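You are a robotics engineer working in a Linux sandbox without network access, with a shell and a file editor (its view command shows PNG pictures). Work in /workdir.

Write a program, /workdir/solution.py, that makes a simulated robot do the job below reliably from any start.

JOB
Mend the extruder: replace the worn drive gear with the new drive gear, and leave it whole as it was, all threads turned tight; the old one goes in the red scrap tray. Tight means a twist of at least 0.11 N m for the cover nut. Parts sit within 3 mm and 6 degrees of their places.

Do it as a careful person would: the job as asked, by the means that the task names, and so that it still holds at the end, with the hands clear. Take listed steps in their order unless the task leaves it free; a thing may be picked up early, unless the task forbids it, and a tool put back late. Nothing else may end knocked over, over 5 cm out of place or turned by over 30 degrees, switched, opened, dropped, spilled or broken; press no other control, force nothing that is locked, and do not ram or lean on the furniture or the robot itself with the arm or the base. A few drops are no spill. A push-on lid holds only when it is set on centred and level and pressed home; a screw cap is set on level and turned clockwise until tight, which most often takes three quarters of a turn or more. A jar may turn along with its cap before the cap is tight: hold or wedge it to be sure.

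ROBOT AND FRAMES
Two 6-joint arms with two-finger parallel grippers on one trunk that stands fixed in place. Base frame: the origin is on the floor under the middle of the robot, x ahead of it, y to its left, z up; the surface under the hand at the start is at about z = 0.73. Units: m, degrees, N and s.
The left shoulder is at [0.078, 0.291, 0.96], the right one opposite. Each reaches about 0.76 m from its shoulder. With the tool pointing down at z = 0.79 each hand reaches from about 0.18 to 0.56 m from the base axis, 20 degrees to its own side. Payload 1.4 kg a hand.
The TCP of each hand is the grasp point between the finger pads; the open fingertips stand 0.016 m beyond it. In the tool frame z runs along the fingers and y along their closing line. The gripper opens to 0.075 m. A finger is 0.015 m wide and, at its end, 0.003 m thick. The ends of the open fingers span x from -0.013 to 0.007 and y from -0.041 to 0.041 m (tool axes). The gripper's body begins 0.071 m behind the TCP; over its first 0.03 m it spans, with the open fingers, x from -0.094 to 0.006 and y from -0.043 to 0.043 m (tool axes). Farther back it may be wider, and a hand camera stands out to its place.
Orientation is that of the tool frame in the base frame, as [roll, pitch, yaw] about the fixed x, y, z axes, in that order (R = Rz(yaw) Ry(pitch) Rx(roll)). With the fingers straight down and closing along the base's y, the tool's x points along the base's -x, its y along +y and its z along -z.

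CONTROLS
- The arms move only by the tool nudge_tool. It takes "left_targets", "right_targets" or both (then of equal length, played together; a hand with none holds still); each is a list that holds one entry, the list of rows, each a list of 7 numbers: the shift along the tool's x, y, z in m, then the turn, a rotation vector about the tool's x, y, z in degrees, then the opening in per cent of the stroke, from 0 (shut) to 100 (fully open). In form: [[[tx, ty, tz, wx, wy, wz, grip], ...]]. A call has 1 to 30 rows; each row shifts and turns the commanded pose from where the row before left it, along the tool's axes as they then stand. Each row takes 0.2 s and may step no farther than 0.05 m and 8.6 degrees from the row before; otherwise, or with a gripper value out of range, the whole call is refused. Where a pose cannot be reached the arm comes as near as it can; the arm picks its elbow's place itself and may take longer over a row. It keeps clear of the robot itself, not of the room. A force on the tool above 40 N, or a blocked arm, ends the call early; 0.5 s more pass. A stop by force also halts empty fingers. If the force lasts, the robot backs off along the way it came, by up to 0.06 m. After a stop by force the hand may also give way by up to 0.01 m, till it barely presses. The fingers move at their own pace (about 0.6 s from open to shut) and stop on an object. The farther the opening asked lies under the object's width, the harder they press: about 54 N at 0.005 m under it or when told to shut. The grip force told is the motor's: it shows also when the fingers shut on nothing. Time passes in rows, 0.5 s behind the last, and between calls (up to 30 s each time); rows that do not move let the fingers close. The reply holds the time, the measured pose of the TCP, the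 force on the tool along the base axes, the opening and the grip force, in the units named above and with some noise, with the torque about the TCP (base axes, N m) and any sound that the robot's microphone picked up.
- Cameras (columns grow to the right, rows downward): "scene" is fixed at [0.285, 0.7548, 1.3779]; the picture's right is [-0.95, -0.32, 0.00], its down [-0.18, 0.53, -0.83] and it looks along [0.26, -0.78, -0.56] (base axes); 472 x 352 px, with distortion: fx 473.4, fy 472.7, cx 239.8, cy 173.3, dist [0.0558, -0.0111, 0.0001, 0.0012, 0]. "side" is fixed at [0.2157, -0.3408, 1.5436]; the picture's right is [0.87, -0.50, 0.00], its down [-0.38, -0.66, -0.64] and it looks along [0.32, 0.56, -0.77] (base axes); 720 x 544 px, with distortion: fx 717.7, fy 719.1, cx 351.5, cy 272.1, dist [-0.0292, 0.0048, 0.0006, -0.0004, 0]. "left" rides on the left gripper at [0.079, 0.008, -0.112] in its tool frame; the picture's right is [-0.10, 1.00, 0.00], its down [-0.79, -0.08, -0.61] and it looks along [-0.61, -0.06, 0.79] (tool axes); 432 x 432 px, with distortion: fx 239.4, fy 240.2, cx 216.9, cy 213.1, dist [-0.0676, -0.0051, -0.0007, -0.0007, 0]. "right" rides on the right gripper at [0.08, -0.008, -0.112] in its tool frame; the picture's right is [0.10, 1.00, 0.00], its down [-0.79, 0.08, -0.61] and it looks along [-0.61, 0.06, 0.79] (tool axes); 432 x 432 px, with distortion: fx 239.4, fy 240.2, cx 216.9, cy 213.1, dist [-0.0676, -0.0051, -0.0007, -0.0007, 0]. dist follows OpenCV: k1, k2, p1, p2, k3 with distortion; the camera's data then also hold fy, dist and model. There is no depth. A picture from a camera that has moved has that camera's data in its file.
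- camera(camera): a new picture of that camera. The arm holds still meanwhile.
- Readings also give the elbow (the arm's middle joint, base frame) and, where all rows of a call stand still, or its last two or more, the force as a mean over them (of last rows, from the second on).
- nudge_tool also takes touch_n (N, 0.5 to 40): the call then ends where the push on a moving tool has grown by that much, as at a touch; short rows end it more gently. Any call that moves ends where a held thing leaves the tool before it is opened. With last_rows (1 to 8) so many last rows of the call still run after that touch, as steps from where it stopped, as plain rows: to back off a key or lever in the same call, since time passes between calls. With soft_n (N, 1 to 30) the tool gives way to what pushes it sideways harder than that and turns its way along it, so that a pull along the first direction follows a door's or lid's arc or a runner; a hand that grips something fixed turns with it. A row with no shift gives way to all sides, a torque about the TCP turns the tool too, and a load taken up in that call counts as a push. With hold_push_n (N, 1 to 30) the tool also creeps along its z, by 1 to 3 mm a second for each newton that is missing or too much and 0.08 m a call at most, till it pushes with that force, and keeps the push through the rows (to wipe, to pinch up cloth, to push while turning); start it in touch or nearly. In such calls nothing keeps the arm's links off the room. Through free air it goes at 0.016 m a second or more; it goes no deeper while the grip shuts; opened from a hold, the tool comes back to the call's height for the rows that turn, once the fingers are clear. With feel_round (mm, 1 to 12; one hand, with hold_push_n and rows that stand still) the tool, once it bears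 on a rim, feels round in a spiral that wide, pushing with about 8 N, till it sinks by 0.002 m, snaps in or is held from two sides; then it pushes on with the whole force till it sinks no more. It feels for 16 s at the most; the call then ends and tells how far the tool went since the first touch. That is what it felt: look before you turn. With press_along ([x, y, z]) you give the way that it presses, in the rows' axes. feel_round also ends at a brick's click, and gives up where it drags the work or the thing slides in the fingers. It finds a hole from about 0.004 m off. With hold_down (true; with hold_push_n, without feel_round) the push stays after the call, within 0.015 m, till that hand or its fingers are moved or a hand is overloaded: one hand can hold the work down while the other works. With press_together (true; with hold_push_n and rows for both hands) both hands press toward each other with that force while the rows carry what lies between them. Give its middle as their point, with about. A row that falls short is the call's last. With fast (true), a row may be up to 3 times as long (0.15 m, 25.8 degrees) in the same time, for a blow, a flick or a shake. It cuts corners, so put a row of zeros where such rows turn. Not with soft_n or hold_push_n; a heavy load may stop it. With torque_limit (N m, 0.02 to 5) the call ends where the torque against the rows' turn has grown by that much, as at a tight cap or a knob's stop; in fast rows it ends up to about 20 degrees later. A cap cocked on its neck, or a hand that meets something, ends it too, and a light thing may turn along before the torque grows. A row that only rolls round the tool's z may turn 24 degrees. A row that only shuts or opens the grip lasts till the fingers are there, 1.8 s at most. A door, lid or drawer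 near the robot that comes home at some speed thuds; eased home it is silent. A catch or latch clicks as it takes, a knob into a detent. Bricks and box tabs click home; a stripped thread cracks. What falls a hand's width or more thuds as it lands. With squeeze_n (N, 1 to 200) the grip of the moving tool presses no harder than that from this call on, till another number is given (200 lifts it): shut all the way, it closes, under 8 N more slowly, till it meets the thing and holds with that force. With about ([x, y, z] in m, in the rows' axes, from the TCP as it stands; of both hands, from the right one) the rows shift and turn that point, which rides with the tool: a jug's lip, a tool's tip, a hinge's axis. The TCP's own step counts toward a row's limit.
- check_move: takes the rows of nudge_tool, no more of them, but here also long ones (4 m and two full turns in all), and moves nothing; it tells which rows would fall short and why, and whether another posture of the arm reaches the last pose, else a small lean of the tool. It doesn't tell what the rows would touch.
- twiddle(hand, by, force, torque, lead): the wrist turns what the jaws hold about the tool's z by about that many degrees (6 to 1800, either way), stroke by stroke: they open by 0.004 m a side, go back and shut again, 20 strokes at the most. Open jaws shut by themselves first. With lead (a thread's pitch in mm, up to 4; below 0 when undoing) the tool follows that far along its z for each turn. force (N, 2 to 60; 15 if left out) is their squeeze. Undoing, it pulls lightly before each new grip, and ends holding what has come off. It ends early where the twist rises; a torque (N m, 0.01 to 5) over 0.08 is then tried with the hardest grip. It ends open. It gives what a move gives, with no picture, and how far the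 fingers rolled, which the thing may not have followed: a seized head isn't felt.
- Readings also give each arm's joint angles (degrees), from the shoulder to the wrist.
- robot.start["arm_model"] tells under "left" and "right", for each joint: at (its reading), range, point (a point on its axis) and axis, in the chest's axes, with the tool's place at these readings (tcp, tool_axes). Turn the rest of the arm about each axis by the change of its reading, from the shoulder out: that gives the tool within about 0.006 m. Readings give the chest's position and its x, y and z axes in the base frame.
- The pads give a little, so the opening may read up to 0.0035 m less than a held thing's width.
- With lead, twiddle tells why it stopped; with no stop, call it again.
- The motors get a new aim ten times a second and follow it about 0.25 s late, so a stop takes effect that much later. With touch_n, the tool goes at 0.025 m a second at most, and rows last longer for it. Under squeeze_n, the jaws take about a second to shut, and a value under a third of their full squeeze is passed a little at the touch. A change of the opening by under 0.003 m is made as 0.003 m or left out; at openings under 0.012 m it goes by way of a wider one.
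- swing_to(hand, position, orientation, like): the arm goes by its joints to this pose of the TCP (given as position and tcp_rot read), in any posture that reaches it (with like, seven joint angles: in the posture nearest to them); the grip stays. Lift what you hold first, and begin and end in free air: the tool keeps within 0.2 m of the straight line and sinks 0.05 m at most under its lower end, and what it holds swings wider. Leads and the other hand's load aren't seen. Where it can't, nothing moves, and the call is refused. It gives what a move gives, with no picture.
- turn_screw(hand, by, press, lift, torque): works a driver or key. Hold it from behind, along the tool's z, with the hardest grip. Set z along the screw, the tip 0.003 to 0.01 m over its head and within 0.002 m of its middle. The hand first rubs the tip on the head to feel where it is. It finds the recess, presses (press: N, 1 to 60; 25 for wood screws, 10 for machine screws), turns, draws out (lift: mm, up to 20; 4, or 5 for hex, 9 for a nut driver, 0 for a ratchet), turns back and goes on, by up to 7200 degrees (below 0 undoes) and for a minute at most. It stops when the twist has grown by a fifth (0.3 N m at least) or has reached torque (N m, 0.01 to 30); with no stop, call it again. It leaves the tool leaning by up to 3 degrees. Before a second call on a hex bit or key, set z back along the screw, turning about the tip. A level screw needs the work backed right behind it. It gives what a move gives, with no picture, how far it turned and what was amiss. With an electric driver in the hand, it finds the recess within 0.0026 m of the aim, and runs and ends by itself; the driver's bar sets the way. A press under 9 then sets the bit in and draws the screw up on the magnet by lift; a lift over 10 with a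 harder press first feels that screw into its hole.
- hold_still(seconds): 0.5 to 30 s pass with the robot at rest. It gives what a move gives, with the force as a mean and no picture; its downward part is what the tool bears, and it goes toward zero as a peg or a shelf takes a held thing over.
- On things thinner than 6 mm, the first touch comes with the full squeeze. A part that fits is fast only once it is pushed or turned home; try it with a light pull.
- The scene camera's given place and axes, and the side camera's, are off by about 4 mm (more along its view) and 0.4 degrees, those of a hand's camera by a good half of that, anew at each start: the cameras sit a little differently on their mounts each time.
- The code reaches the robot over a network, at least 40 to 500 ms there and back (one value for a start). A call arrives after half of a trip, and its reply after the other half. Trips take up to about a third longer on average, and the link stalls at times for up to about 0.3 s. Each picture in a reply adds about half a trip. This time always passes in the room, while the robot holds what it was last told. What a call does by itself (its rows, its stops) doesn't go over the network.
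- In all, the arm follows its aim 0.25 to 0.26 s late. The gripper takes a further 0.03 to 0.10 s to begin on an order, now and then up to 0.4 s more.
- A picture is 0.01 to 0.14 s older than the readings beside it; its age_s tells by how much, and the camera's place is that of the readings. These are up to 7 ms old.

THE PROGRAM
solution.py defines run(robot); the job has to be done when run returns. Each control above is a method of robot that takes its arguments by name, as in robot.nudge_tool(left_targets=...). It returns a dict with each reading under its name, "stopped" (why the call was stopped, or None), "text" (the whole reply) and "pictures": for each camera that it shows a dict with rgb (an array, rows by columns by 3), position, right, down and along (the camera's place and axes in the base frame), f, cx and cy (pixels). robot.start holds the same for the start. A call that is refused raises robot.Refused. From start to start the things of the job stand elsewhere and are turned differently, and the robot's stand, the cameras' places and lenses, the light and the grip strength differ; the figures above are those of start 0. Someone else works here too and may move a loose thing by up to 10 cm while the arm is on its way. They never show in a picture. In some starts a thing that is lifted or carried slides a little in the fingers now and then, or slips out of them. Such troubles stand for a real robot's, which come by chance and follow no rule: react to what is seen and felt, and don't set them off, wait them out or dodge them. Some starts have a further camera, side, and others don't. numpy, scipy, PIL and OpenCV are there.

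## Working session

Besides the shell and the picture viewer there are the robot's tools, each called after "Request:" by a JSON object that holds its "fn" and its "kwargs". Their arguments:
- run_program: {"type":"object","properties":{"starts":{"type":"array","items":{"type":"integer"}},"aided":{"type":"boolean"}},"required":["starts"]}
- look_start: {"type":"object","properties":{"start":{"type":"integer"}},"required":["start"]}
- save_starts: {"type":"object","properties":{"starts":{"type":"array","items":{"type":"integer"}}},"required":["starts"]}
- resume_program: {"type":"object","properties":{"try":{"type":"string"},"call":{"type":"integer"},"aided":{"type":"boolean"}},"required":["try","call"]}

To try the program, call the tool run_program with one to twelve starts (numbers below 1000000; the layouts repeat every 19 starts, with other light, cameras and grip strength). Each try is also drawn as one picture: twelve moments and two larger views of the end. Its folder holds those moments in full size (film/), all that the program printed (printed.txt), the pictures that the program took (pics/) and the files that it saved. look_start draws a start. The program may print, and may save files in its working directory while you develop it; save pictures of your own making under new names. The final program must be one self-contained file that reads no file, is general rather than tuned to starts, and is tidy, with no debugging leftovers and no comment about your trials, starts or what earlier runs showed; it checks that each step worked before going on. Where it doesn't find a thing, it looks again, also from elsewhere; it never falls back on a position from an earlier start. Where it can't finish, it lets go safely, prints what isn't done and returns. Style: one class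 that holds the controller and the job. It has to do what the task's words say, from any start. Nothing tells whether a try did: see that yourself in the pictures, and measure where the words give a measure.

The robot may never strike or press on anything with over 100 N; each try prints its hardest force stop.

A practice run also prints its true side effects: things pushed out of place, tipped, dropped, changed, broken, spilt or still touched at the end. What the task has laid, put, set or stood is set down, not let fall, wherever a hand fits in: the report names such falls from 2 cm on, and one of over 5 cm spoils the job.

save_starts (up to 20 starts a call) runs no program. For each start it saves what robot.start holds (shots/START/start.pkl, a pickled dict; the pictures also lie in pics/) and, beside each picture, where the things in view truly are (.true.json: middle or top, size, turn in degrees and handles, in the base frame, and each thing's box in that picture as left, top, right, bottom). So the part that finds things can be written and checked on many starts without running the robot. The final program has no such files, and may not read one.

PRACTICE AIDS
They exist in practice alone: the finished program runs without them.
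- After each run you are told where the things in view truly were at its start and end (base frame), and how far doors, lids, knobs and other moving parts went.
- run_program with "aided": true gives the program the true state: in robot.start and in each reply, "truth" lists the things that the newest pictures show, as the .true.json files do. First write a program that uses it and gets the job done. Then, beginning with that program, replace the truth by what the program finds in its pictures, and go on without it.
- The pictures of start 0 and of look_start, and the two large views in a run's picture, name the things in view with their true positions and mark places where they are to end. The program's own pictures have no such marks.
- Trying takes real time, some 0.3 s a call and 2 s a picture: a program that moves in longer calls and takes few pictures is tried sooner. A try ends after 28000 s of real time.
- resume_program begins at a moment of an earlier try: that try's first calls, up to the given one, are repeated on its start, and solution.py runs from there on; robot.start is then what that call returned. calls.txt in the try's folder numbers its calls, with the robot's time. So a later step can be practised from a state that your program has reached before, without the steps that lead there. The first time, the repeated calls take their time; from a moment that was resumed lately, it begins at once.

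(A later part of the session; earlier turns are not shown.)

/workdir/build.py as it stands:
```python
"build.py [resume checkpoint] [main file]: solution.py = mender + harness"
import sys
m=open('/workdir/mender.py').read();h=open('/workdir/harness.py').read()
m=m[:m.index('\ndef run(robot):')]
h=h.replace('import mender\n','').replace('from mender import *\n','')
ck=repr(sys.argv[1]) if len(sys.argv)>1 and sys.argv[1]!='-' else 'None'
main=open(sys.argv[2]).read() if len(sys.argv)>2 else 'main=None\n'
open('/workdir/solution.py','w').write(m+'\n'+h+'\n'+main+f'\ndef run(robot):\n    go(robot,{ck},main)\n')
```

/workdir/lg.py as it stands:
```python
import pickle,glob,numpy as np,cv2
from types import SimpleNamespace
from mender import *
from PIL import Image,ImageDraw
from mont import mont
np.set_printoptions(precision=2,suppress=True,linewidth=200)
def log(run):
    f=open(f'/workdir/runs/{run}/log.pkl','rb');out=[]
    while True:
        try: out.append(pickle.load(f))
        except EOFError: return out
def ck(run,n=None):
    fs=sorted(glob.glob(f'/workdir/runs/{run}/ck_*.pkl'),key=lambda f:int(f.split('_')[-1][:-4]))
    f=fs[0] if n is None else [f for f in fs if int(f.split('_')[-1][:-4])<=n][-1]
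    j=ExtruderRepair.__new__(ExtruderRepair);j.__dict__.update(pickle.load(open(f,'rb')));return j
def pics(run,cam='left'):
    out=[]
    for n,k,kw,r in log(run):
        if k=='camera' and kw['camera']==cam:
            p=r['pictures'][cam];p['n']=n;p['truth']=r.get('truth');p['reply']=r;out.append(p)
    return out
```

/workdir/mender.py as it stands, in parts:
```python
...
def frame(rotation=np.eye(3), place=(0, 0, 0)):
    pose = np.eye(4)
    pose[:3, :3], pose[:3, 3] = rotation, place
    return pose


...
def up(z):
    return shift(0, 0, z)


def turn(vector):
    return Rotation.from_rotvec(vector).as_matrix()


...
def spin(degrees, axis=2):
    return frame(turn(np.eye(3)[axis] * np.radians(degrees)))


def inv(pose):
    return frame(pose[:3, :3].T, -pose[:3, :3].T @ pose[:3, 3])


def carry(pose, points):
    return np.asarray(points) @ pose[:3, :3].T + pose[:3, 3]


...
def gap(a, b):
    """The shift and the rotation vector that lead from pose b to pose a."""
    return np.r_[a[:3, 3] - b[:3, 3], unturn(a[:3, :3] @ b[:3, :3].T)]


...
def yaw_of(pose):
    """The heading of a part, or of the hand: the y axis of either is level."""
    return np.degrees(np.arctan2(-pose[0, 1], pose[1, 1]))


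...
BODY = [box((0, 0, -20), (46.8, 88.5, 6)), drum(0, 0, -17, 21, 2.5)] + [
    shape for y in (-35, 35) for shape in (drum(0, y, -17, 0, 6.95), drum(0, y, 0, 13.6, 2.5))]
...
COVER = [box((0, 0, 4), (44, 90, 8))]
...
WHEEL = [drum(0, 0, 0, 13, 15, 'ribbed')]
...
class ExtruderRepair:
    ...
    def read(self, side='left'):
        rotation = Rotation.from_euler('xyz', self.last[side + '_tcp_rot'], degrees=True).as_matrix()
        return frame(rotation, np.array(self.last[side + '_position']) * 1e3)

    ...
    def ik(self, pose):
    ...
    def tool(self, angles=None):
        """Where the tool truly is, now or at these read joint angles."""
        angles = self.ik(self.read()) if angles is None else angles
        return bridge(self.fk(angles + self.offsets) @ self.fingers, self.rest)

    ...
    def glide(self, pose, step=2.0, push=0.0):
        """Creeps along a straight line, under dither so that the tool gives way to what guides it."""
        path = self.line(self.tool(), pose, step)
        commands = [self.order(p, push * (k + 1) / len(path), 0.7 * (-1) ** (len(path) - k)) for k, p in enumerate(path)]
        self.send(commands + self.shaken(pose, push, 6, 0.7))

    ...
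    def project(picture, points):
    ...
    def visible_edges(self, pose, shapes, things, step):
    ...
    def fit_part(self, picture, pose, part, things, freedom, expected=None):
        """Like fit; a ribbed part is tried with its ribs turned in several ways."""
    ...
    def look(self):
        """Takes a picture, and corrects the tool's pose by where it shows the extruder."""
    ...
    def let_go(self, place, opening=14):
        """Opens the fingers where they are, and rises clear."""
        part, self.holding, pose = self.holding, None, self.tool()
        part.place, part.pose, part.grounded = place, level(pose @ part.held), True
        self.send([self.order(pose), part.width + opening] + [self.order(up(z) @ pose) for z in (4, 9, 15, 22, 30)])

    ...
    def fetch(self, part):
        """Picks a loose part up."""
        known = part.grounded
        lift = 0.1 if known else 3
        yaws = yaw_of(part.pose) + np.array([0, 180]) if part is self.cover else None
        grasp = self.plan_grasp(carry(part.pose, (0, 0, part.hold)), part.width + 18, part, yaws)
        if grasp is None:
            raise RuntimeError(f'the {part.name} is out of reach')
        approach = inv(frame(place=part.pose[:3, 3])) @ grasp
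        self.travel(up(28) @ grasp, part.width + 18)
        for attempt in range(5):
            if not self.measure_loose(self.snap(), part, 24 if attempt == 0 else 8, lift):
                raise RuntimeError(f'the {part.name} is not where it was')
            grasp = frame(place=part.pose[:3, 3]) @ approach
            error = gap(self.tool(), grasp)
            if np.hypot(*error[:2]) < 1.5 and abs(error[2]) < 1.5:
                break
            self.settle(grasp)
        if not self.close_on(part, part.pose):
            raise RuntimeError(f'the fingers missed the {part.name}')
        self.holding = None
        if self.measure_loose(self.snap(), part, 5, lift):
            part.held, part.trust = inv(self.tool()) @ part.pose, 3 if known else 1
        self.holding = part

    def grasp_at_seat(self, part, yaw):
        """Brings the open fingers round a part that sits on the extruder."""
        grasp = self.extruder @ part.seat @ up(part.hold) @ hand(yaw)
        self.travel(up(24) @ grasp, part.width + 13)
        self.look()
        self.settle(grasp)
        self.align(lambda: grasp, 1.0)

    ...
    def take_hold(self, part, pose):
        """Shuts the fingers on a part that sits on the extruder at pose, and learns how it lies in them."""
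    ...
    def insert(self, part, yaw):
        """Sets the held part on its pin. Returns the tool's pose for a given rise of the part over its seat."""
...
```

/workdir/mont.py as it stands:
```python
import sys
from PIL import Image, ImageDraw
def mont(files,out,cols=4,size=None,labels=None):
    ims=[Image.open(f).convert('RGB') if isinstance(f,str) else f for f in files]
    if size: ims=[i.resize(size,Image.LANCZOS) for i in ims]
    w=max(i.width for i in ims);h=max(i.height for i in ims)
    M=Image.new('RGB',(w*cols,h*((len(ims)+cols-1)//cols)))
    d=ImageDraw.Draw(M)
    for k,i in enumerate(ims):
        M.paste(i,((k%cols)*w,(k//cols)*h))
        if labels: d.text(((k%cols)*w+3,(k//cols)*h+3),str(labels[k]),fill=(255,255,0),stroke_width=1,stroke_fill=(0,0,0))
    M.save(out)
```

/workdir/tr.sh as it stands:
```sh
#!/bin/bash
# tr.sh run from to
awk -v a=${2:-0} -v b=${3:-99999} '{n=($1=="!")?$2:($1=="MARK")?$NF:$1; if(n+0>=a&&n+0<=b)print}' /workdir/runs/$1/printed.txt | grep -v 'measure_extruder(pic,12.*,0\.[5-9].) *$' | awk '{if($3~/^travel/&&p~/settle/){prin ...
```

View /tmp/a.png

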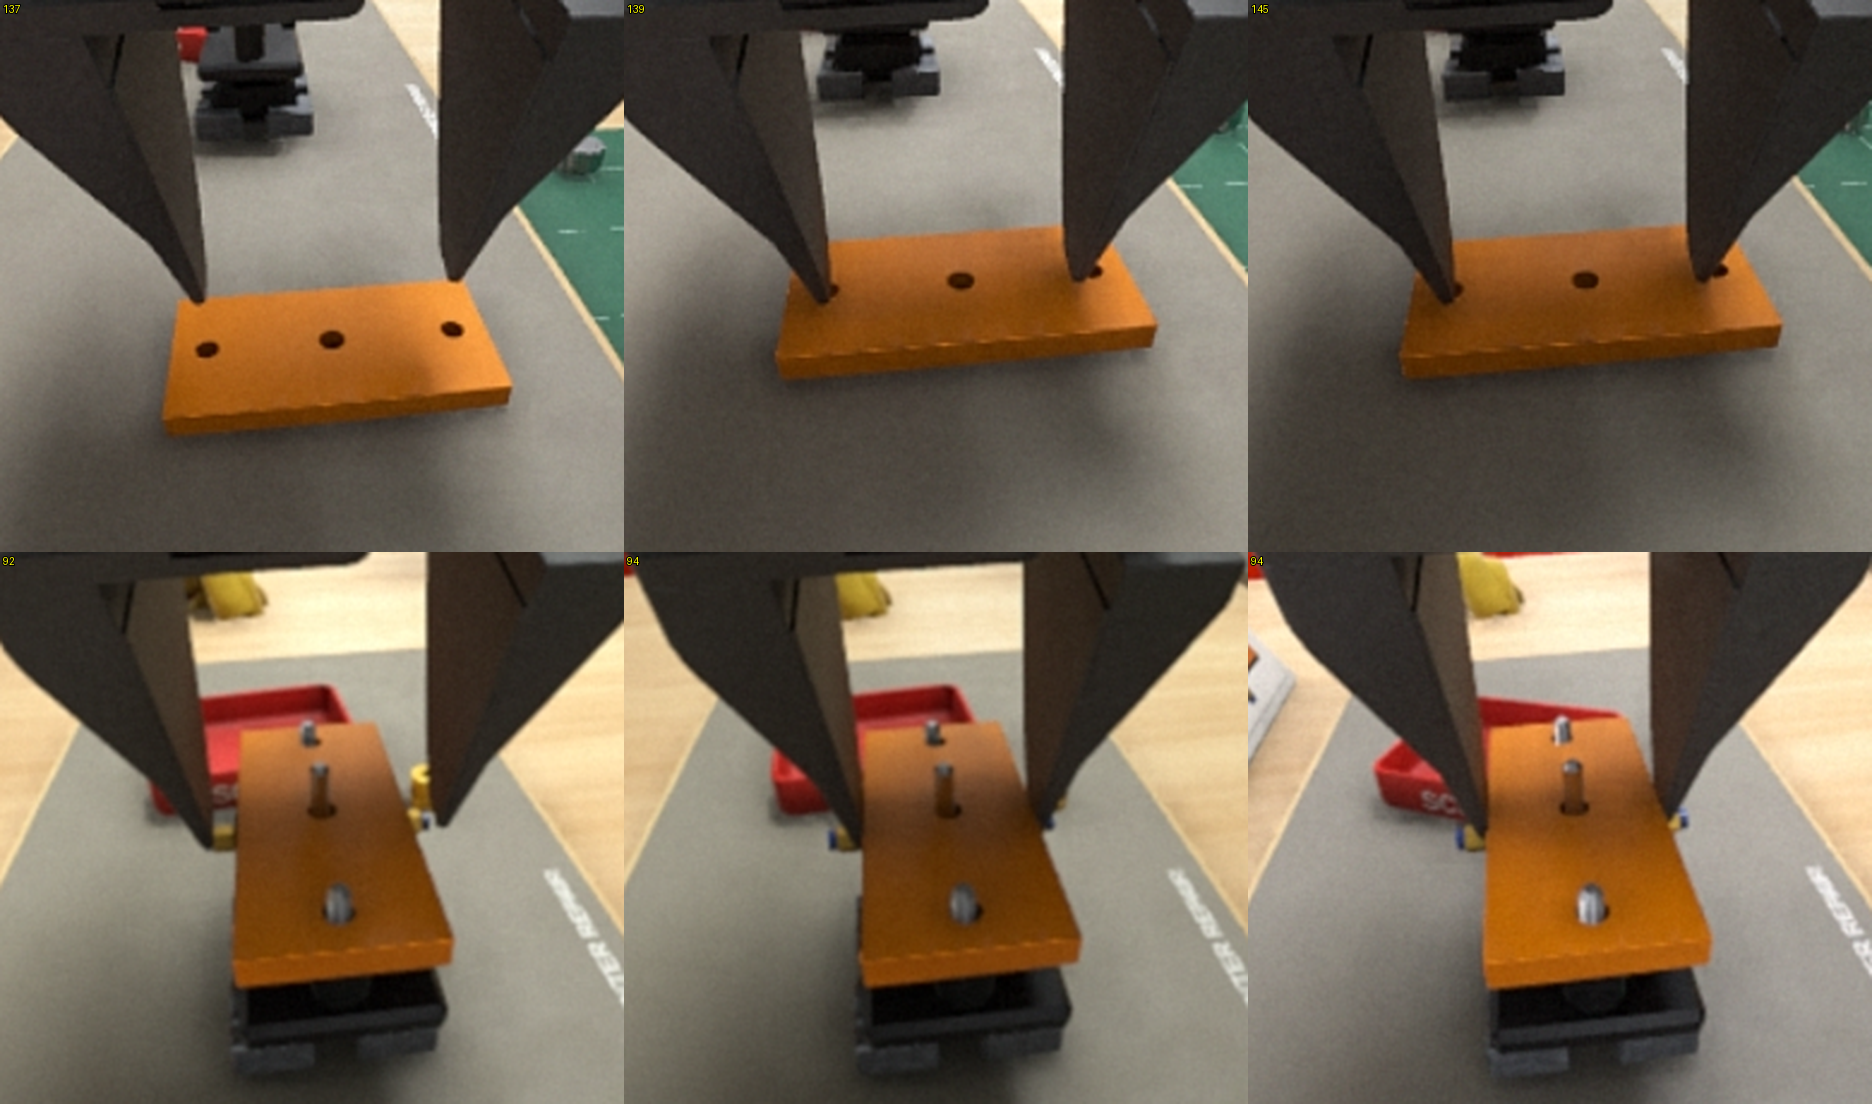

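```bash
cd /workdir; sed -i 's/yaws = yaw_of(part.pose) + np.array(\[0, 180\])/yaws = yaw_of(part.pose) + np.array([-90, 90])/' mender.py
cat > m1.py <<'E'
def main(j):
    c=j.cover
    for hold in (15,18.7,18.7,15):
        c.hold=hold;c.place='seat';j.holding=None
        try:
            j.grasp_at_seat(c,-90);j.take_hold(c,j.extruder@c.seat);T=j.tool()
            for z in (6,12,18):
                j.glide(up(z)@T,2.5);j.look()
            j.glide(T,2.5);j.let_go('seat',10)
        except LookupError as e: print('LOST',e);j.look()
E
python3 build.py 026_start2/ck_88.pkl m1.py; cat runs/026_start2/calls.txt | sed -n '86,96p'
```

```text
86 274.8 s camera
87 278.4 s nudge_tool
88 280.9 s nudge_tool
89 287.8 s nudge_tool
90 288.1 s camera
91 291.8 s nudge_tool
92 292.1 s camera
93 293.5 s nudge_tool
94 293.9 s camera
95 296.8 s nudge_tool
```

Request:
{"fn": "resume_program", "kwargs": {"try": "026_start2", "call": 88, "aided": true}}

```text
start 2: the program ran to its end; ended at 304 s after 13 calls; force stops 0; side effects: none; picture: runs/027_start2/film.png
truly, at the start (base frame, m): new drive gear middle [0.468, 0.091, 0.747], turned -175.0 degrees; extruder cover middle [0.525, 0.18, 0.804], turned -90.0 degrees; cover nut middle [0.525, 0.215, 0.815], turned -90.0 degrees; cover nut middle [0.525, 0.145, 0.815], turned -90.0 degrees; feed wheel middle [0.525, 0.18, 0.819], turned -90.0 degrees; red scrap tray top [0.546, 0.044, 0.743], turned -175.0 degrees; extruder body middle [0.525, 0.18, 0.78], turned -90.0 degrees; printer repair board middle [0.535, 0.18, 0.741], turned -90.0 degrees; scrap tray middle [0.546, 0.044, 0.75], turned -175.0 degrees
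truly, at the end (base frame, m): new drive gear middle [0.468, 0.091, 0.747], turned -175.0 degrees; extruder cover middle [0.524, 0.179, 0.804], turned -90.0 degrees; cover nut middle [0.372, 0.238, 0.737], turned -42.0 degrees; cover nut middle [0.503, 0.269, 0.746], turned 5.0 degrees; feed wheel middle [0.473, 0.344, 0.745], turned -29.0 degrees; red scrap tray top [0.546, 0.044, 0.743], turned -175.0 degrees; extruder body middle [0.524, 0.18, 0.78], turned -90.0 degrees; printer repair board middle [0.535, 0.18, 0.741], turned -90.0 degrees; scrap tray middle [0.546, 0.044, 0.75], turned -175.0 degrees; extruder leaflet middle [0.805, 0.18, 0.863], turned -80.0 degrees; yellow bench cloth middle [0.606, -0.283, 0.749], its own corners [[0.542, -0.216, 0.739], [0.591, -0.287, 0.73], [0.579, -0.329, 0.742], [0.66, -0.212, 0.731]], 25% lying open; pink screen cloth middle [0.605, 0.613, 0.751], its own corners [[0.566, 0.701, 0.732], [0.589, 0.61, 0.731], [0.641, 0.547, 0.731], [0.622, 0.645, 0.78]], 20% lying open
ic,cover) ->  held[ 1.2  0.  16.5] raw[ 1.2  0.  16.5] q0.97
  96  297  measure_extruder(pic,12,(2,2,2,0.70,0.70,1)) -> (<-2.2 -22.1 157.9 y169 t57>,0.68) 
  96  297 look() -> pic <1.9 6.2 23.0 y-91 t19> w43.2 g54 F[-0.3 -0.3 -0.6] Mz-0.03 part<1.6 1.9 7.0 y-0 t1> held[ 1.2  0.  16.5] q0.97 rest[1.  2.3 1.3 0.7 1.5 0.3] TRUE [524. 180. 811.] y-90 t0 body [525. 180. 780.] t0
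  97  301 glide(<1.9 5.1 28.2 y-90 t20>,2.50) ->  <1.3 5.3 26.0 y-90 t20> w43.2 g54 F[ 2.1 -0.3 -1. ] Mz-0.01 part<1.1 0.9 10.1 y-0 t1> held[ 1.2  0.  16.5] q0.97
  98  301  follow_load(pic,cover) ->  held[ 1.2  0.  16.5] raw[ 1.2  0.  16.6] q0.92
  98  301  measure_extruder(pic,12,(2,2,2,0.70,0.70,1)) -> (<-1.6 -25.7 160.3 y168 t57>,0.76) 
  98  301 look() -> pic <0.9 6.2 27.2 y-91 t19> w43.2 g54 F[ 2.1 -0.3 -1. ] Mz-0.01 part<0.8 1.9 11.2 y-0 t0> held[ 1.2  0.  16.5] q0.92 rest[ 0.6  3.2  2.5  1.   1.  -0.2] TRUE [524. 180. 813.] y-90 t0 body [524. 180. 780.] t0
      ! 99 stopped in row 6 (left hand): the held thing left the tool; the commanded pose is now the measured one stopped in row 6 (left hand): the held thing left the tool; the commanded pose is now the measured one
LOST the cover left the fingers
 100  303  measure_extruder(pic,12,(2,2,2,0.70,0.70,1)) -> (<-1.1 -32.6 161.6 y169 t57>,0.36) 
 101  303  measure_extruder(pic,30,(10,10,10,2,2,4)) -> (<-4.1 -17.5 163.4 y170 t58>,0.26) 
Traceback (most recent call last):
  File "solution.py", line 1162, in main
    j.glide(up(z)@T,2.5);j.look()
    ~~~~~~~^^^^^^^^^^^^^
  File "solution.py", line 1112, in g
    try: r=f(j,*a,**k)
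           ~^^^^^^^^^^
  File "solution.py", line 270, in glide
    self.send(commands + self.shaken(pose, push, 6, 0.7))
    ~~~~~~~~~^^^^^^^^^^^^^^^^^^^^^^^^^^^^^^^^^^^^^^^^^^^^
  File "solution.py", line 242, in send
    raise LookupError(f'the {name} left the fingers')
LookupError: the cover left the fingers

During handling of the above exception, another exception occurred:

Traceback (most recent call last):
  File "solution.py", line 1151, in go
    try: (main or X.run)(j)
         ~~~~~~~~~~~~~~~^^^
  File "solution.py", line 1164, in main
    except LookupError as e: print('LOST',e);j.look()
                                             ~~~~~~^^
  File "solution.py", line 1112, in g
    try: r=f(j,*a,**k)
           ~^^^^^^^^^^
  File "solution.py", line 615, in look
    raise RuntimeError('the extruder is not where it was')
RuntimeError: the extruder is not where it was
cpu 1.70937921 clock 303.4
```

```bash
cd /workdir; for r in 026_start0 026_start2; do W=260 ./tr.sh $r 0 88 | grep -E 'choose|close_on|follow|look.*held|^MARK|calibrate|set_down|glide' | cut -c1-250| sed 's/ F\[[^]]*\]//; s/ body.*//' ; done; ./tr.sh 026_start2 27 52 | grep stroke | cut -c1-120
```

```text
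 1 2 calibrate(<531.9 132.5 800.0 y3 t0>)
 11 32 calibrate(<1.3 4.8 -6.7 y3 t0>) -> True 
 13 35 choose_spots(pic) -> [None, None, array([505.6, 307.7, 745.7]), array([370.6, 187.7, 736.7]), array([370.6, 112.7, 736.7]), array([370.6, 37.7, 736.7])] E[530.6 127.7 806.7] off[-0. -2.2 1.8 -2.1 -0.2 -1. ][-1. 0.3 5.3]
MARK take_off feed wheel call 13
 18 48 close_on(feed wheel,<0.0 0.0 12.0 y0 t0>) -> True <-1.9 1.9 33.4 y-55 t20> w28.8 g53 Mz0.02 part<-0.3 -0.2 12.0 y-0 t0> held[ 5. 0. 20.9] q0.00
 20 52 glide(<-1.7 2.1 49.3 y-55 t20>) -> <-2.4 2.0 47.5 y-55 t20> w28.8 g53 Mz-0.01 part<-0.8 -0.1 26.2 y0 t0> held[ 4.8 0. 20.9] q0.00
 21 52 follow_load(pic,feed wheel) -> held[ 5.3 0.2 17.8] raw[ 5.3 0.2 17.8] q0.90
 21 52 look() -> pic <-1.6 1.4 46.9 y-55 t19> w28.8 g53 Mz-0.01 part<-0.9 0.9 28.3 y-0 t1> held[ 5.3 0.2 17.8] q0.90 rest[-0.5 -0.4 -0. 0.5 -0.6 0.4] TRUE [525. 130. 834.] y-90 t0
 23 60 follow_load(pic,feed wheel) -> held[ 5.5 0.3 17.7] raw[ 5.6 0.3 17.5] q0.84
 23 60 set_down(<-160.7 -89.4 -51.4 y-40 t19>)
 24 64 glide(<-160.7 -89.4 -54.4 y-40 t19>,2.50) -> <-159.4 -89.7 -51.9 y-40 t19> w28.7 g53 Mz-0.02 part<-158.9 -90.0 -70.4 y14 t1> held[ 5.5 0.3 17.7] q0.84
MARK take_off cover nut 1 call 25
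 44 148 close_on(cover nut 1,<0.0 35.0 12.5 y0 t0>) -> True <-2.8 35.2 34.1 y-15 t20> w21.4 g53 Mz0.00 part<-0.1 34.5 12.5 y-0 t0> held[ 4.8 0. 21.2] q0.00
 46 152 glide(<-2.2 36.2 42.8 y-15 t20>) -> <-3.1 36.5 41.9 y-15 t19> w21.4 g54 Mz-0.04 part<-1.0 35.2 20.6 y-0 t0> held[ 4.8 -0.5 20.9] q0.00
 47 152 follow_load(pic,cover nut 1) -> held[ 4.7 0.2 21. ] raw[ 4.6 0.2 21.1] q0.73
 47 152 look() -> pic <-3.8 35.9 42.3 y-16 t19> w21.4 g54 Mz-0.04 part<-1.3 35.2 20.9 y-1 t1> held[ 4.7 0.2 21. ] q0.73 rest[ 1.3 -1.8 -1.2 -0.6 0.4 -0.5] TRUE [524. 164. 829.] y-40 t2
 49 159 follow_load(pic,cover nut 1) -> held[ 4.8 0.4 21. ] raw[ 4.9 0.4 20.8] q0.73
 49 159 set_down(<-162.0 61.0 -48.6 y-20 t19>)
 50 163 glide(<-162.0 61.0 -51.6 y-20 t19>,2.50) -> <-161.5 61.0 -51.7 y-20 t19> w21.4 g54 Mz-0.05 part<-159.4 60.4 -73.2 y-6 t1> held[ 4.8 0.4 21. ] q0.73
 51 166 glide(<-162.0 61.0 -55.6 y-20 t19>,2.50) -> <-161.1 60.9 -52.2 y-20 t19> w21.4 g55 Mz0.03 part<-159.0 60.3 -73.6 y-5 t1> held[ 4.8 0.4 21. ] q0.73
MARK take_off cover nut 2 call 52
 72 255 close_on(cover nut 2,<0.0 -35.0 12.5 y0 t0>) -> True <-1.8 -34.5 34.7 y-25 t20> w21.4 g54 Mz0.00 part<-0.2 -35.3 12.5 y-0 t0> held[ 6. 0. 21.4] q0.00
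 74 259 glide(<-1.9 -34.5 43.7 y-26 t19>) -> <-2.1 -34.7 43.7 y-26 t19> w21.4 g53 Mz0.02 part<-0.3 -35.2 21.4 y-0 t0> held[ 5.6 0.2 21.6] q0.00
 75 259 follow_load(pic,cover nut 2) -> held[ 5.5 0. 19.6] raw[ 5.5 0. 19.6] q0.78
 75 259 look() -> pic <-2.4 -35.8 43.8 y-26 t19> w21.4 g53 Mz0.02 part<-1.2 -36.2 23.5 y-14 t1> held[ 5.5 0. 19.6] q0.78 rest[-0.3 -2. -0.2 1.2 0.7 -0.4] TRUE [524. 94. 829.] y6 t1
 77 266 follow_load(pic,cover nut 2) -> held[ 5.7 0. 19.7] raw[ 5.7 0. 19.6] q0.69
 77 266 set_down(<-160.9 -14.4 -49.6 y-31 t18>)
 78 270 glide(<-160.9 -14.4 -52.6 y-31 t18>,2.50) -> <-160.7 -14.8 -52.0 y-31 t18> w21.4 g54 Mz0.02 part<-159.9 -15.1 -72.5 y-20 t0> held[ 5.7 0. 19.7] q0.69
 79 273 glide(<-160.9 -14.4 -56.6 y-31 t18>,2.50) -> <-159.6 -15.6 -52.0 y-31 t19> w21.4 g53 Mz0.01 part<-158.8 -15.9 -72.5 y-21 t1> held[ 5.7 0. 19.7] q0.69
MARK take_off cover call 80
 1 3 calibrate(<521.4 184.3 800.0 y-0 t0>)
 11 32 calibrate(<3.7 7.4 -4.7 y0 t0>) -> True 
 13 35 choose_spots(pic) -> [None, None, array([327.7, 131.9, 734.7]), array([357.7, 236.9, 734.7]), array([492.7, 266.9, 743.7]), array([462.7, 341.9, 743.7])] E[517.7 176.9 804.7] off[ 0.1 -1.4 2. 0.2 0. 3.6][0. 1.3 1.5]
MARK take_off feed wheel call 13
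 20 51 close_on(feed wheel,<0.0 0.0 12.0 y0 t0>) -> True <-1.7 3.1 31.0 y-55 t20> w28.7 g54 Mz0.00 part<0.2 0.2 12.0 y-0 t0> held[ 3.1 0. 19.1] q0.00
 22 56 glide(<-1.7 3.2 46.9 y-55 t20>) -> <-3.0 3.9 44.5 y-55 t20> w28.7 g54 Mz0.06 part<-1.3 0.7 25.6 y0 t0> held[ 3. -0.4 19. ] q0.00
 23 56 follow_load(pic,feed wheel) -> held[ 3. 0.2 18.7] raw[ 3.5 0.3 17.9] q0.80
 23 56 look() -> pic <-3.3 3.4 44.4 y-55 t20> w28.7 g54 Mz0.06 part<-1.1 0.7 25.8 y0 t2> held[ 3. 0.2 18.7] q0.80 rest[-0.9 -0. 0.2 -0.1 -0.6 0.2] TRUE [524. 181. 833.] y-90 t0
 24 59 glide(<-3.3 3.4 47.1 y-55 t20>,2.50) -> <-4.5 3.3 45.0 y-55 t20> w28.7 g54 Mz-0.01 part<-2.3 0.6 26.3 y1 t1> held[ 3. 0.2 18.7] q0.80
 26 65 follow_load(pic,feed wheel) -> held[ 3. 0.2 18.7] raw[ 3.2 0.2 18.4] q0.81
 26 65 set_down(<-58.3 164.8 -42.3 y6 t19>)
 27 69 glide(<-58.3 164.8 -45.3 y6 t19>,2.50) -> <-57.9 164.9 -43.8 y6 t19> w28.7 g54 Mz-0.01 part<-54.6 165.0 -62.4 y61 t1> held[ 3. 0.2 18.7] q0.81
 28 72 glide(<-58.3 164.8 -49.3 y6 t19>,2.50) -> <-57.7 165.4 -44.1 y6 t19> w28.7 g54 Mz0.01 part<-54.4 165.6 -62.7 y61 t1> held[ 3. 0.2 18.7] q0.81
MARK take_off cover nut 1 call 29
 54 165 close_on(cover nut 1,<0.0 35.0 12.5 y0 t0>) -> True <-2.8 35.3 35.0 y-10 t20> w20.9 g54 Mz-0.01 part<-0.1 34.5 12.5 y0 t0> held[ 5.3 0. 22.1] q0.00
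 56 168 glide(<-2.4 35.1 44.7 y-10 t20>) -> <-4.2 36.8 42.4 y-10 t20> w20.9 g54 Mz0.01 part<-1.9 36.6 19.2 y0 t0> held[ 5.7 0.4 22.6] q0.00
 57 168 follow_load(pic,cover nut 1) -> held[ 5.7 0.3 22.2] raw[ 6.2 0.3 21.2] q0.74
 57 168 look() -> pic <-5.2 35.8 43.3 y-10 t20> w20.9 g54 Mz0.01 part<-2.9 35.8 20.5 y-1 t1> held[ 5.7 0.3 22.2] q0.74 rest[ 2.2 -2.3 -0.3 0.3 0.6 0.4] TRUE [523. 216. 827.] y-41 t1
 59 176 follow_load(pic,cover nut 1) -> held[ 5.6 0.3 22.1] raw[ 5.9 0.4 21.7] q0.67
 59 176 set_down(<-162.1 60.3 -47.2 y-12 t20>)
 60 180 glide(<-162.1 60.3 -50.2 y-12 t20>,2.50) -> <-160.7 59.9 -47.9 y-12 t20> w20.9 g54 Mz0.02 part<-158.6 59.6 -70.6 y-2 t1> held[ 5.6 0.3 22.1] q0.67
 61 182 glide(<-162.1 60.3 -54.2 y-12 t20>,2.50) -> <-160.7 59.4 -48.4 y-12 t20> w20.9 g53 Mz0.03 part<-158.5 59.1 -71.0 y-2 t1> held[ 5.6 0.3 22.1] q0.67
MARK take_off cover nut 2 call 62
 81 264 close_on(cover nut 2,<0.0 -35.0 12.5 y0 t0>) -> True <-2.1 -34.5 34.2 y-20 t20> w21.2 g55 Mz-0.01 part<-0.1 -35.2 12.5 y0 t0> held[ 5.5 0. 21.1] q0.00
 83 268 glide(<-1.8 -34.1 43.1 y-20 t20>) -> <-3.5 -34.8 41.4 y-19 t19> w21.2 g54 Mz0.01 part<-1.8 -35.6 19.8 y0 t0> held[ 5.5 -0.3 21. ] q0.00
 84 268 follow_load(pic,cover nut 2) -> held[ 5. 0.2 19.5] raw[ 5. 0.2 19.5] q0.67
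 84 268 look() -> pic <-3.5 -35.3 41.2 y-19 t19> w21.2 g54 Mz0.01 part<-1.8 -35.5 21.1 y-15 t1> held[ 5. 0.2 19.5] q0.67 rest[ 1.7 0.8 -0.6 0.1 0.9 0.4] TRUE [522. 144. 827.] y-25 t1
 86 274 follow_load(pic,cover nut 2) -> held[ 5.5 0.1 19.2] raw[ 5.6 0.2 18.9] q0.71
 86 274 set_down(<-26.3 89.6 -40.9 y11 t18>)
 87 278 glide(<-26.3 89.6 -43.9 y11 t18>,2.50) -> <-25.5 89.0 -40.8 y11 t19> w21.2 g54 Mz-0.02 part<-24.6 89.4 -60.7 y15 t0> held[ 5.5 0.1 19.2] q0.71
MARK take_off cover call 88
 29 74 stroke_range(cover nut 1) -> (-95,75) 
 40 101 stroke(cover nut 1,-95,75,0.00,12) -> True <-0.6 28.3 31.2 y75 t19> w20.9 g55 F[-2.7 1. 0.4] Mz-0.06
 41 106 stroke(cover nut 1,-95,75,0.36,5.50) -> True <-0.1 29.1 32.2 y75 t19> w20.9 g31 F[-0.6 -0.2 0.6] Mz-0.01
 42 111 stroke(cover nut 1,-95,75,0.73,5.50) -> True <-0.2 31.0 31.3 y75 t19> w21.2 g36 F[-4.2 2.2 0.6] Mz-0.07
 43 116 stroke(cover nut 1,-95,75,1.09,5.50) -> True <-0.7 29.9 32.7 y75 t19> w20.6 g32 F[-3.3 1.3 -0.2] Mz-0.03
 44 121 stroke(cover nut 1,-95,75,1.46,5.50) -> True <-0.3 29.5 31.4 y75 t19> w21.2 g36 F[-3.4 0.6 0.6] Mz-0.07
 45 126 stroke(cover nut 1,-95,75,1.82,5.50) -> True <-0.0 29.4 32.8 y75 t19> w20.9 g31 F[-1.5 -0.9 0. ] Mz-0.06
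 46 130 stroke(cover nut 1,-95,75,2.19,5.50) -> True <-0.1 29.8 33.1 y75 t19> w21.2 g37 F[-5.6 0.8 0.4] Mz-0.04
 47 135 stroke(cover nut 1,-95,75,2.55,5.50) -> True <0.1 30.2 32.7 y75 t19> w21.2 g32 F[ 1.1 0. -0.1] Mz-0.06
 48 140 stroke(cover nut 1,-95,75,2.91,5.50) -> True <-0.7 29.3 33.9 y75 t19> w21.2 g32 F[-4.5 1.7 -0.4] Mz0.02
 49 145 stroke(cover nut 1,-95,75,3.28,5.50) -> True <-0.5 28.7 34.0 y75 t19> w20.9 g35 F[-3.1 1.1 -0.1] Mz-0.04
 50 150 stroke(cover nut 1,-95,75,3.64,5.50) -> True <-1.0 28.3 34.6 y75 t19> w20.9 g31 F[-3.5 1. -0.1] Mz-0.05
 51 155 stroke(cover nut 1,-95,75,4.01,5.50) -> True <0.1 27.7 35.4 y75 t19> w21.2 g37 F[-2. 0.8 -0.8] Mz-0.05
 52 160 stroke(cover nut 1,-95,75,4.37,5.50) -> True <-0.3 30.3 34.5 y75 t19> w20.9 g32 F[-4.2 1. -0.5] Mz-0.06
```

```bash
cd /workdir; cat >> lg.py <<'E'
def draw(j,p,items,half=(55,45),z=5,gamma=.75,c=None):
    "items: (pose in camera,shapes,colour)"
    U=[]
    for T,sh,col in items:
        P,D=j.visible_edges(T,sh,p['hand'],1.0);U.append((j.project(p,carry(T,P)),col))
    if c is None: c=np.median(U[0][0],0) if len(U[0][0]) else (216,190)
    crop=[int(c[0]-half[0]),int(c[1]-half[1]),int(c[0]+half[0]),int(c[1]+half[1])]
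    im=Image.fromarray((255*(p['rgb']/255.)**gamma).astype(np.uint8)).crop(crop);im=im.resize((int(im.width*z),int(im.height*z)),Image.BICUBIC);d=ImageDraw.Draw(im)
    for u,col in U:
        for x,y in (u+.5-crop[:2])*z: d.ellipse([x-.7,y-.7,x+.7,y+.7],fill=col)
    return im.rotate(180)
def overlay(j,p,**k):
    items=[]
    for f in p.get('fits',[]):
        if f[0] in('load','loose'): items.insert(0,(f[1],f[2],'lime'))
    e=[f for f in p.get('fits',[]) if f[0]=='extruder']
    if e:
        pl=dict(e[-1][3]);items.append((e[-1][1][0],COVER+BODY[:1] if pl['cover']=='seat' else BODY+e[-1][2],'cyan'))
    return draw(j,p,items,**k) if items else Image.fromarray(p['rgb']).rotate(180)
E
python3 - <<'E'
from lg import *
ims=[]
for run,a,b in(('026_start0',19,21),('026_start2',21,23)):
    j=ck(run);P={p['n']:p for p in pics(run)}
    E=[f for f in P[a]['fits'] if f[0]=='extruder'][-1][1][0]
    W=E@up(12);W2,q=j.fit_part(P[a],W,j.wheel,P[a]['hand'],(3,3,3,2,2,20));print((inv(E)@W2)[:3,3],q,(j.mount@W2)[:3,3])
    ims+=[draw(j,P[a],[(W@spin(yaw_of(inv(W)@W2)),WHEEL,'lime'),(E,COVER+BODY[:1],'cyan')],(60,55)),draw(j,P[a],[(W2,WHEEL,'lime')],(60,55)),overlay(j,P[b],half=(60,55))]
mont(ims,'/tmp/a.png',3)
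E
```

```text
[-1.51  1.89 13.97] 0.7916666666666666 [ 5.71  0.23 17.31]
[-1.16  1.57 13.46] 0.7065217391304348 [ 4.07  0.31 17.  ]
```

View /tmp/a.png

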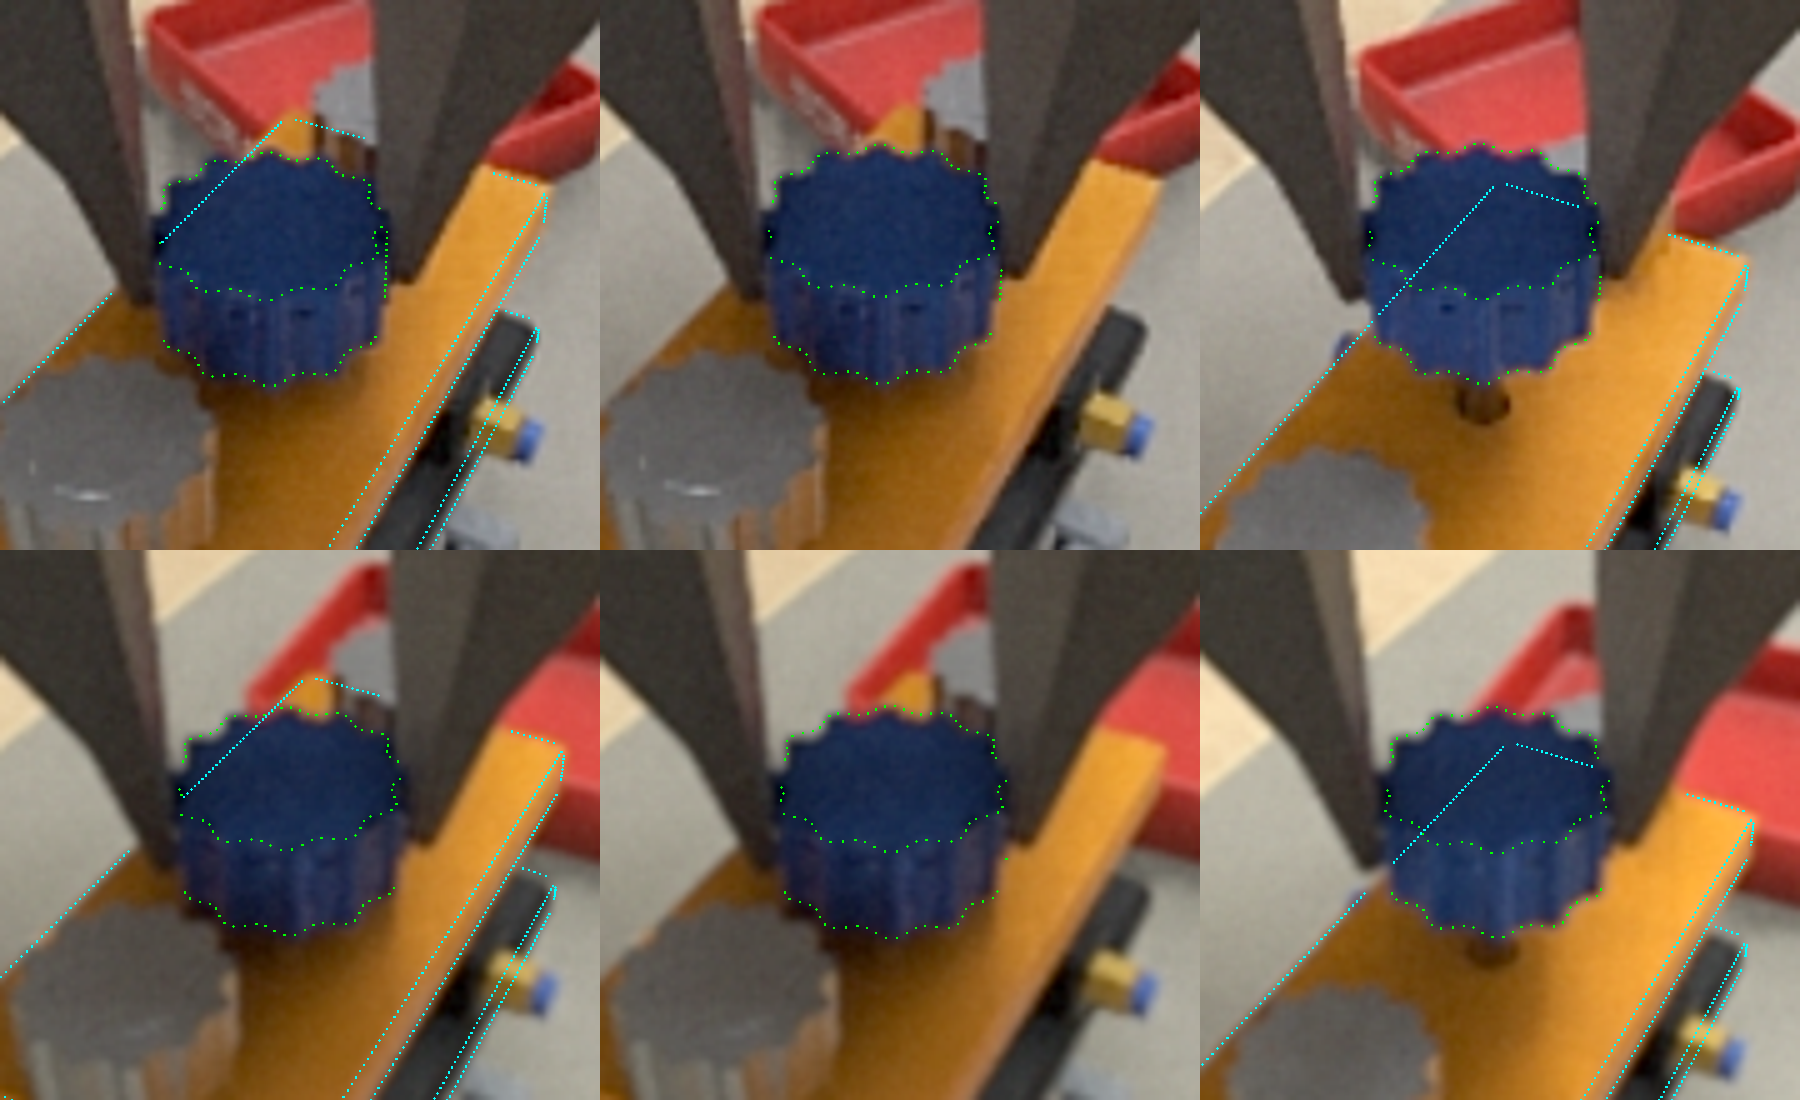

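```bash
cd /workdir; python3 - <<'E'
from lg import *
j=ck('026_start0',100);L=log('026_start0');aim=j.aim['left']
for n,k,kw,r in L:
    if 96<n<=115 and k=='nudge_tool':
        for row in kw['left_targets'][0]: aim=aim@frame(turn(np.radians(row[3:6])),np.array(row[:3])*1e3)
        j.last=r;print(n,np.degrees(j.ik(aim)),'read-aim',np.degrees(j.ik(j.read())-j.ik(aim)),gap(j.read(),aim)[:3],r['left_ft_force'])
P={p['n']:p for p in pics('026_start0')}
for n in(109,111,116): print(n,[(t['name'],t.get('centre'),t.get('tilt')) for t in P[n]['truth'] if 'worn' in t['name']])
mont([Image.fromarray(P[n]['rgb']).rotate(180) for n in(13,98,109,111,116,124)],'/tmp/a.png',3,(640,640),[13,98,109,111,116,124])
E
```

```text
97 [ 19.03  48.02  65.52  50.67  81.59 -23.56] read-aim [ 0.05  0.06 -0.4   0.29  0.11  0.02] [ 0.57 -0.3   1.32] [-0.5, 0.2, 0.4]
99 [ 17.72  56.53  53.64  65.98  71.14 -70.14] read-aim [-0.01  0.08  0.39 -0.04 -0.1  -0.21] [-1.67  0.39 -2.34] [0.7, -0.8, -0.7]
101 [ 18.22  55.76  59.78  58.79  72.47 -69.1 ] read-aim [-0.    0.18  0.02 -0.01  0.01  0.09] [-0.57  0.21 -1.61] [-1.6, 0.4, 0.5]
103 [ 17.68  55.83  59.74  59.03  71.32 -69.72] read-aim [ 0.01 -0.01  0.16 -0.09  0.06  0.04] [-0.41  0.24 -0.65] [1.0, -0.7, 1.3]
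105 [ 17.68  55.83  59.74  59.03  71.32 -69.72] read-aim [ 0.01  0.09 -0.27  0.55  0.16  0.14] [-1.11  0.74  0.35] [-0.8, 0.5, 0.4]
107 [ 17.68  54.21  51.99  68.64  71.44 -69.61] read-aim [ 0.03 -0.15 -0.15  0.07 -0.06  0.06] [ 0.41 -0.55  1.94] [-1.0, 0.9, -0.5]
108 [ 34.31  66.5   40.17  51.51 116.26  45.3 ] read-aim [ 0.05  0.28 -0.16  0.39 -0.11 -0.02] [-1.69  0.19 -2.32] [-0.7, 1.1, -1.0]
110 [ 32.59  73.25  32.69  50.29 105.97  30.09] read-aim [ 0.16 -0.23  1.66 -0.99  0.21 -0.02] [-2.59  0.41 -5.63] [6.0, -3.6, -1.3]
112 [ 33.38  68.1   47.45  36.27 108.57  29.51] read-aim [-0.01 -0.27  0.33 -0.15  0.04 -0.02] [-0.06  0.31  1.02] [-0.1, -0.3, 0.5]
113 [ 33.47  69.29  48.91  33.98 108.63  29.51] read-aim [ 0.05 -0.44 -0.61  0.38  0.19 -0.13] [ 2.55 -1.58  7.42] [1.0, -0.8, 0.9]
114 [ 33.48  67.    44.87  39.57 108.75  29.39] read-aim [ 0.05  0.92 -0.28  0.2   0.17 -0.02] [-1.85  1.13 -7.78] [0.0, 0.4, -0.8]
115 [37.79 57.34 61.95 43.16 90.17  1.05] read-aim [ 0.01 -0.07 -0.29  0.2  -0.04 -0.  ] [ 0.6  -0.68  1.85] [0.6, -0.4, -0.1]
109 [('worn drive gear', [0.568, 0.017, 0.802], 15)]
111 [('worn drive gear', [0.575, 0.006, 0.767], 10)]
116 [('worn drive gear', [0.588, 0.0, 0.751], 0)]
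```

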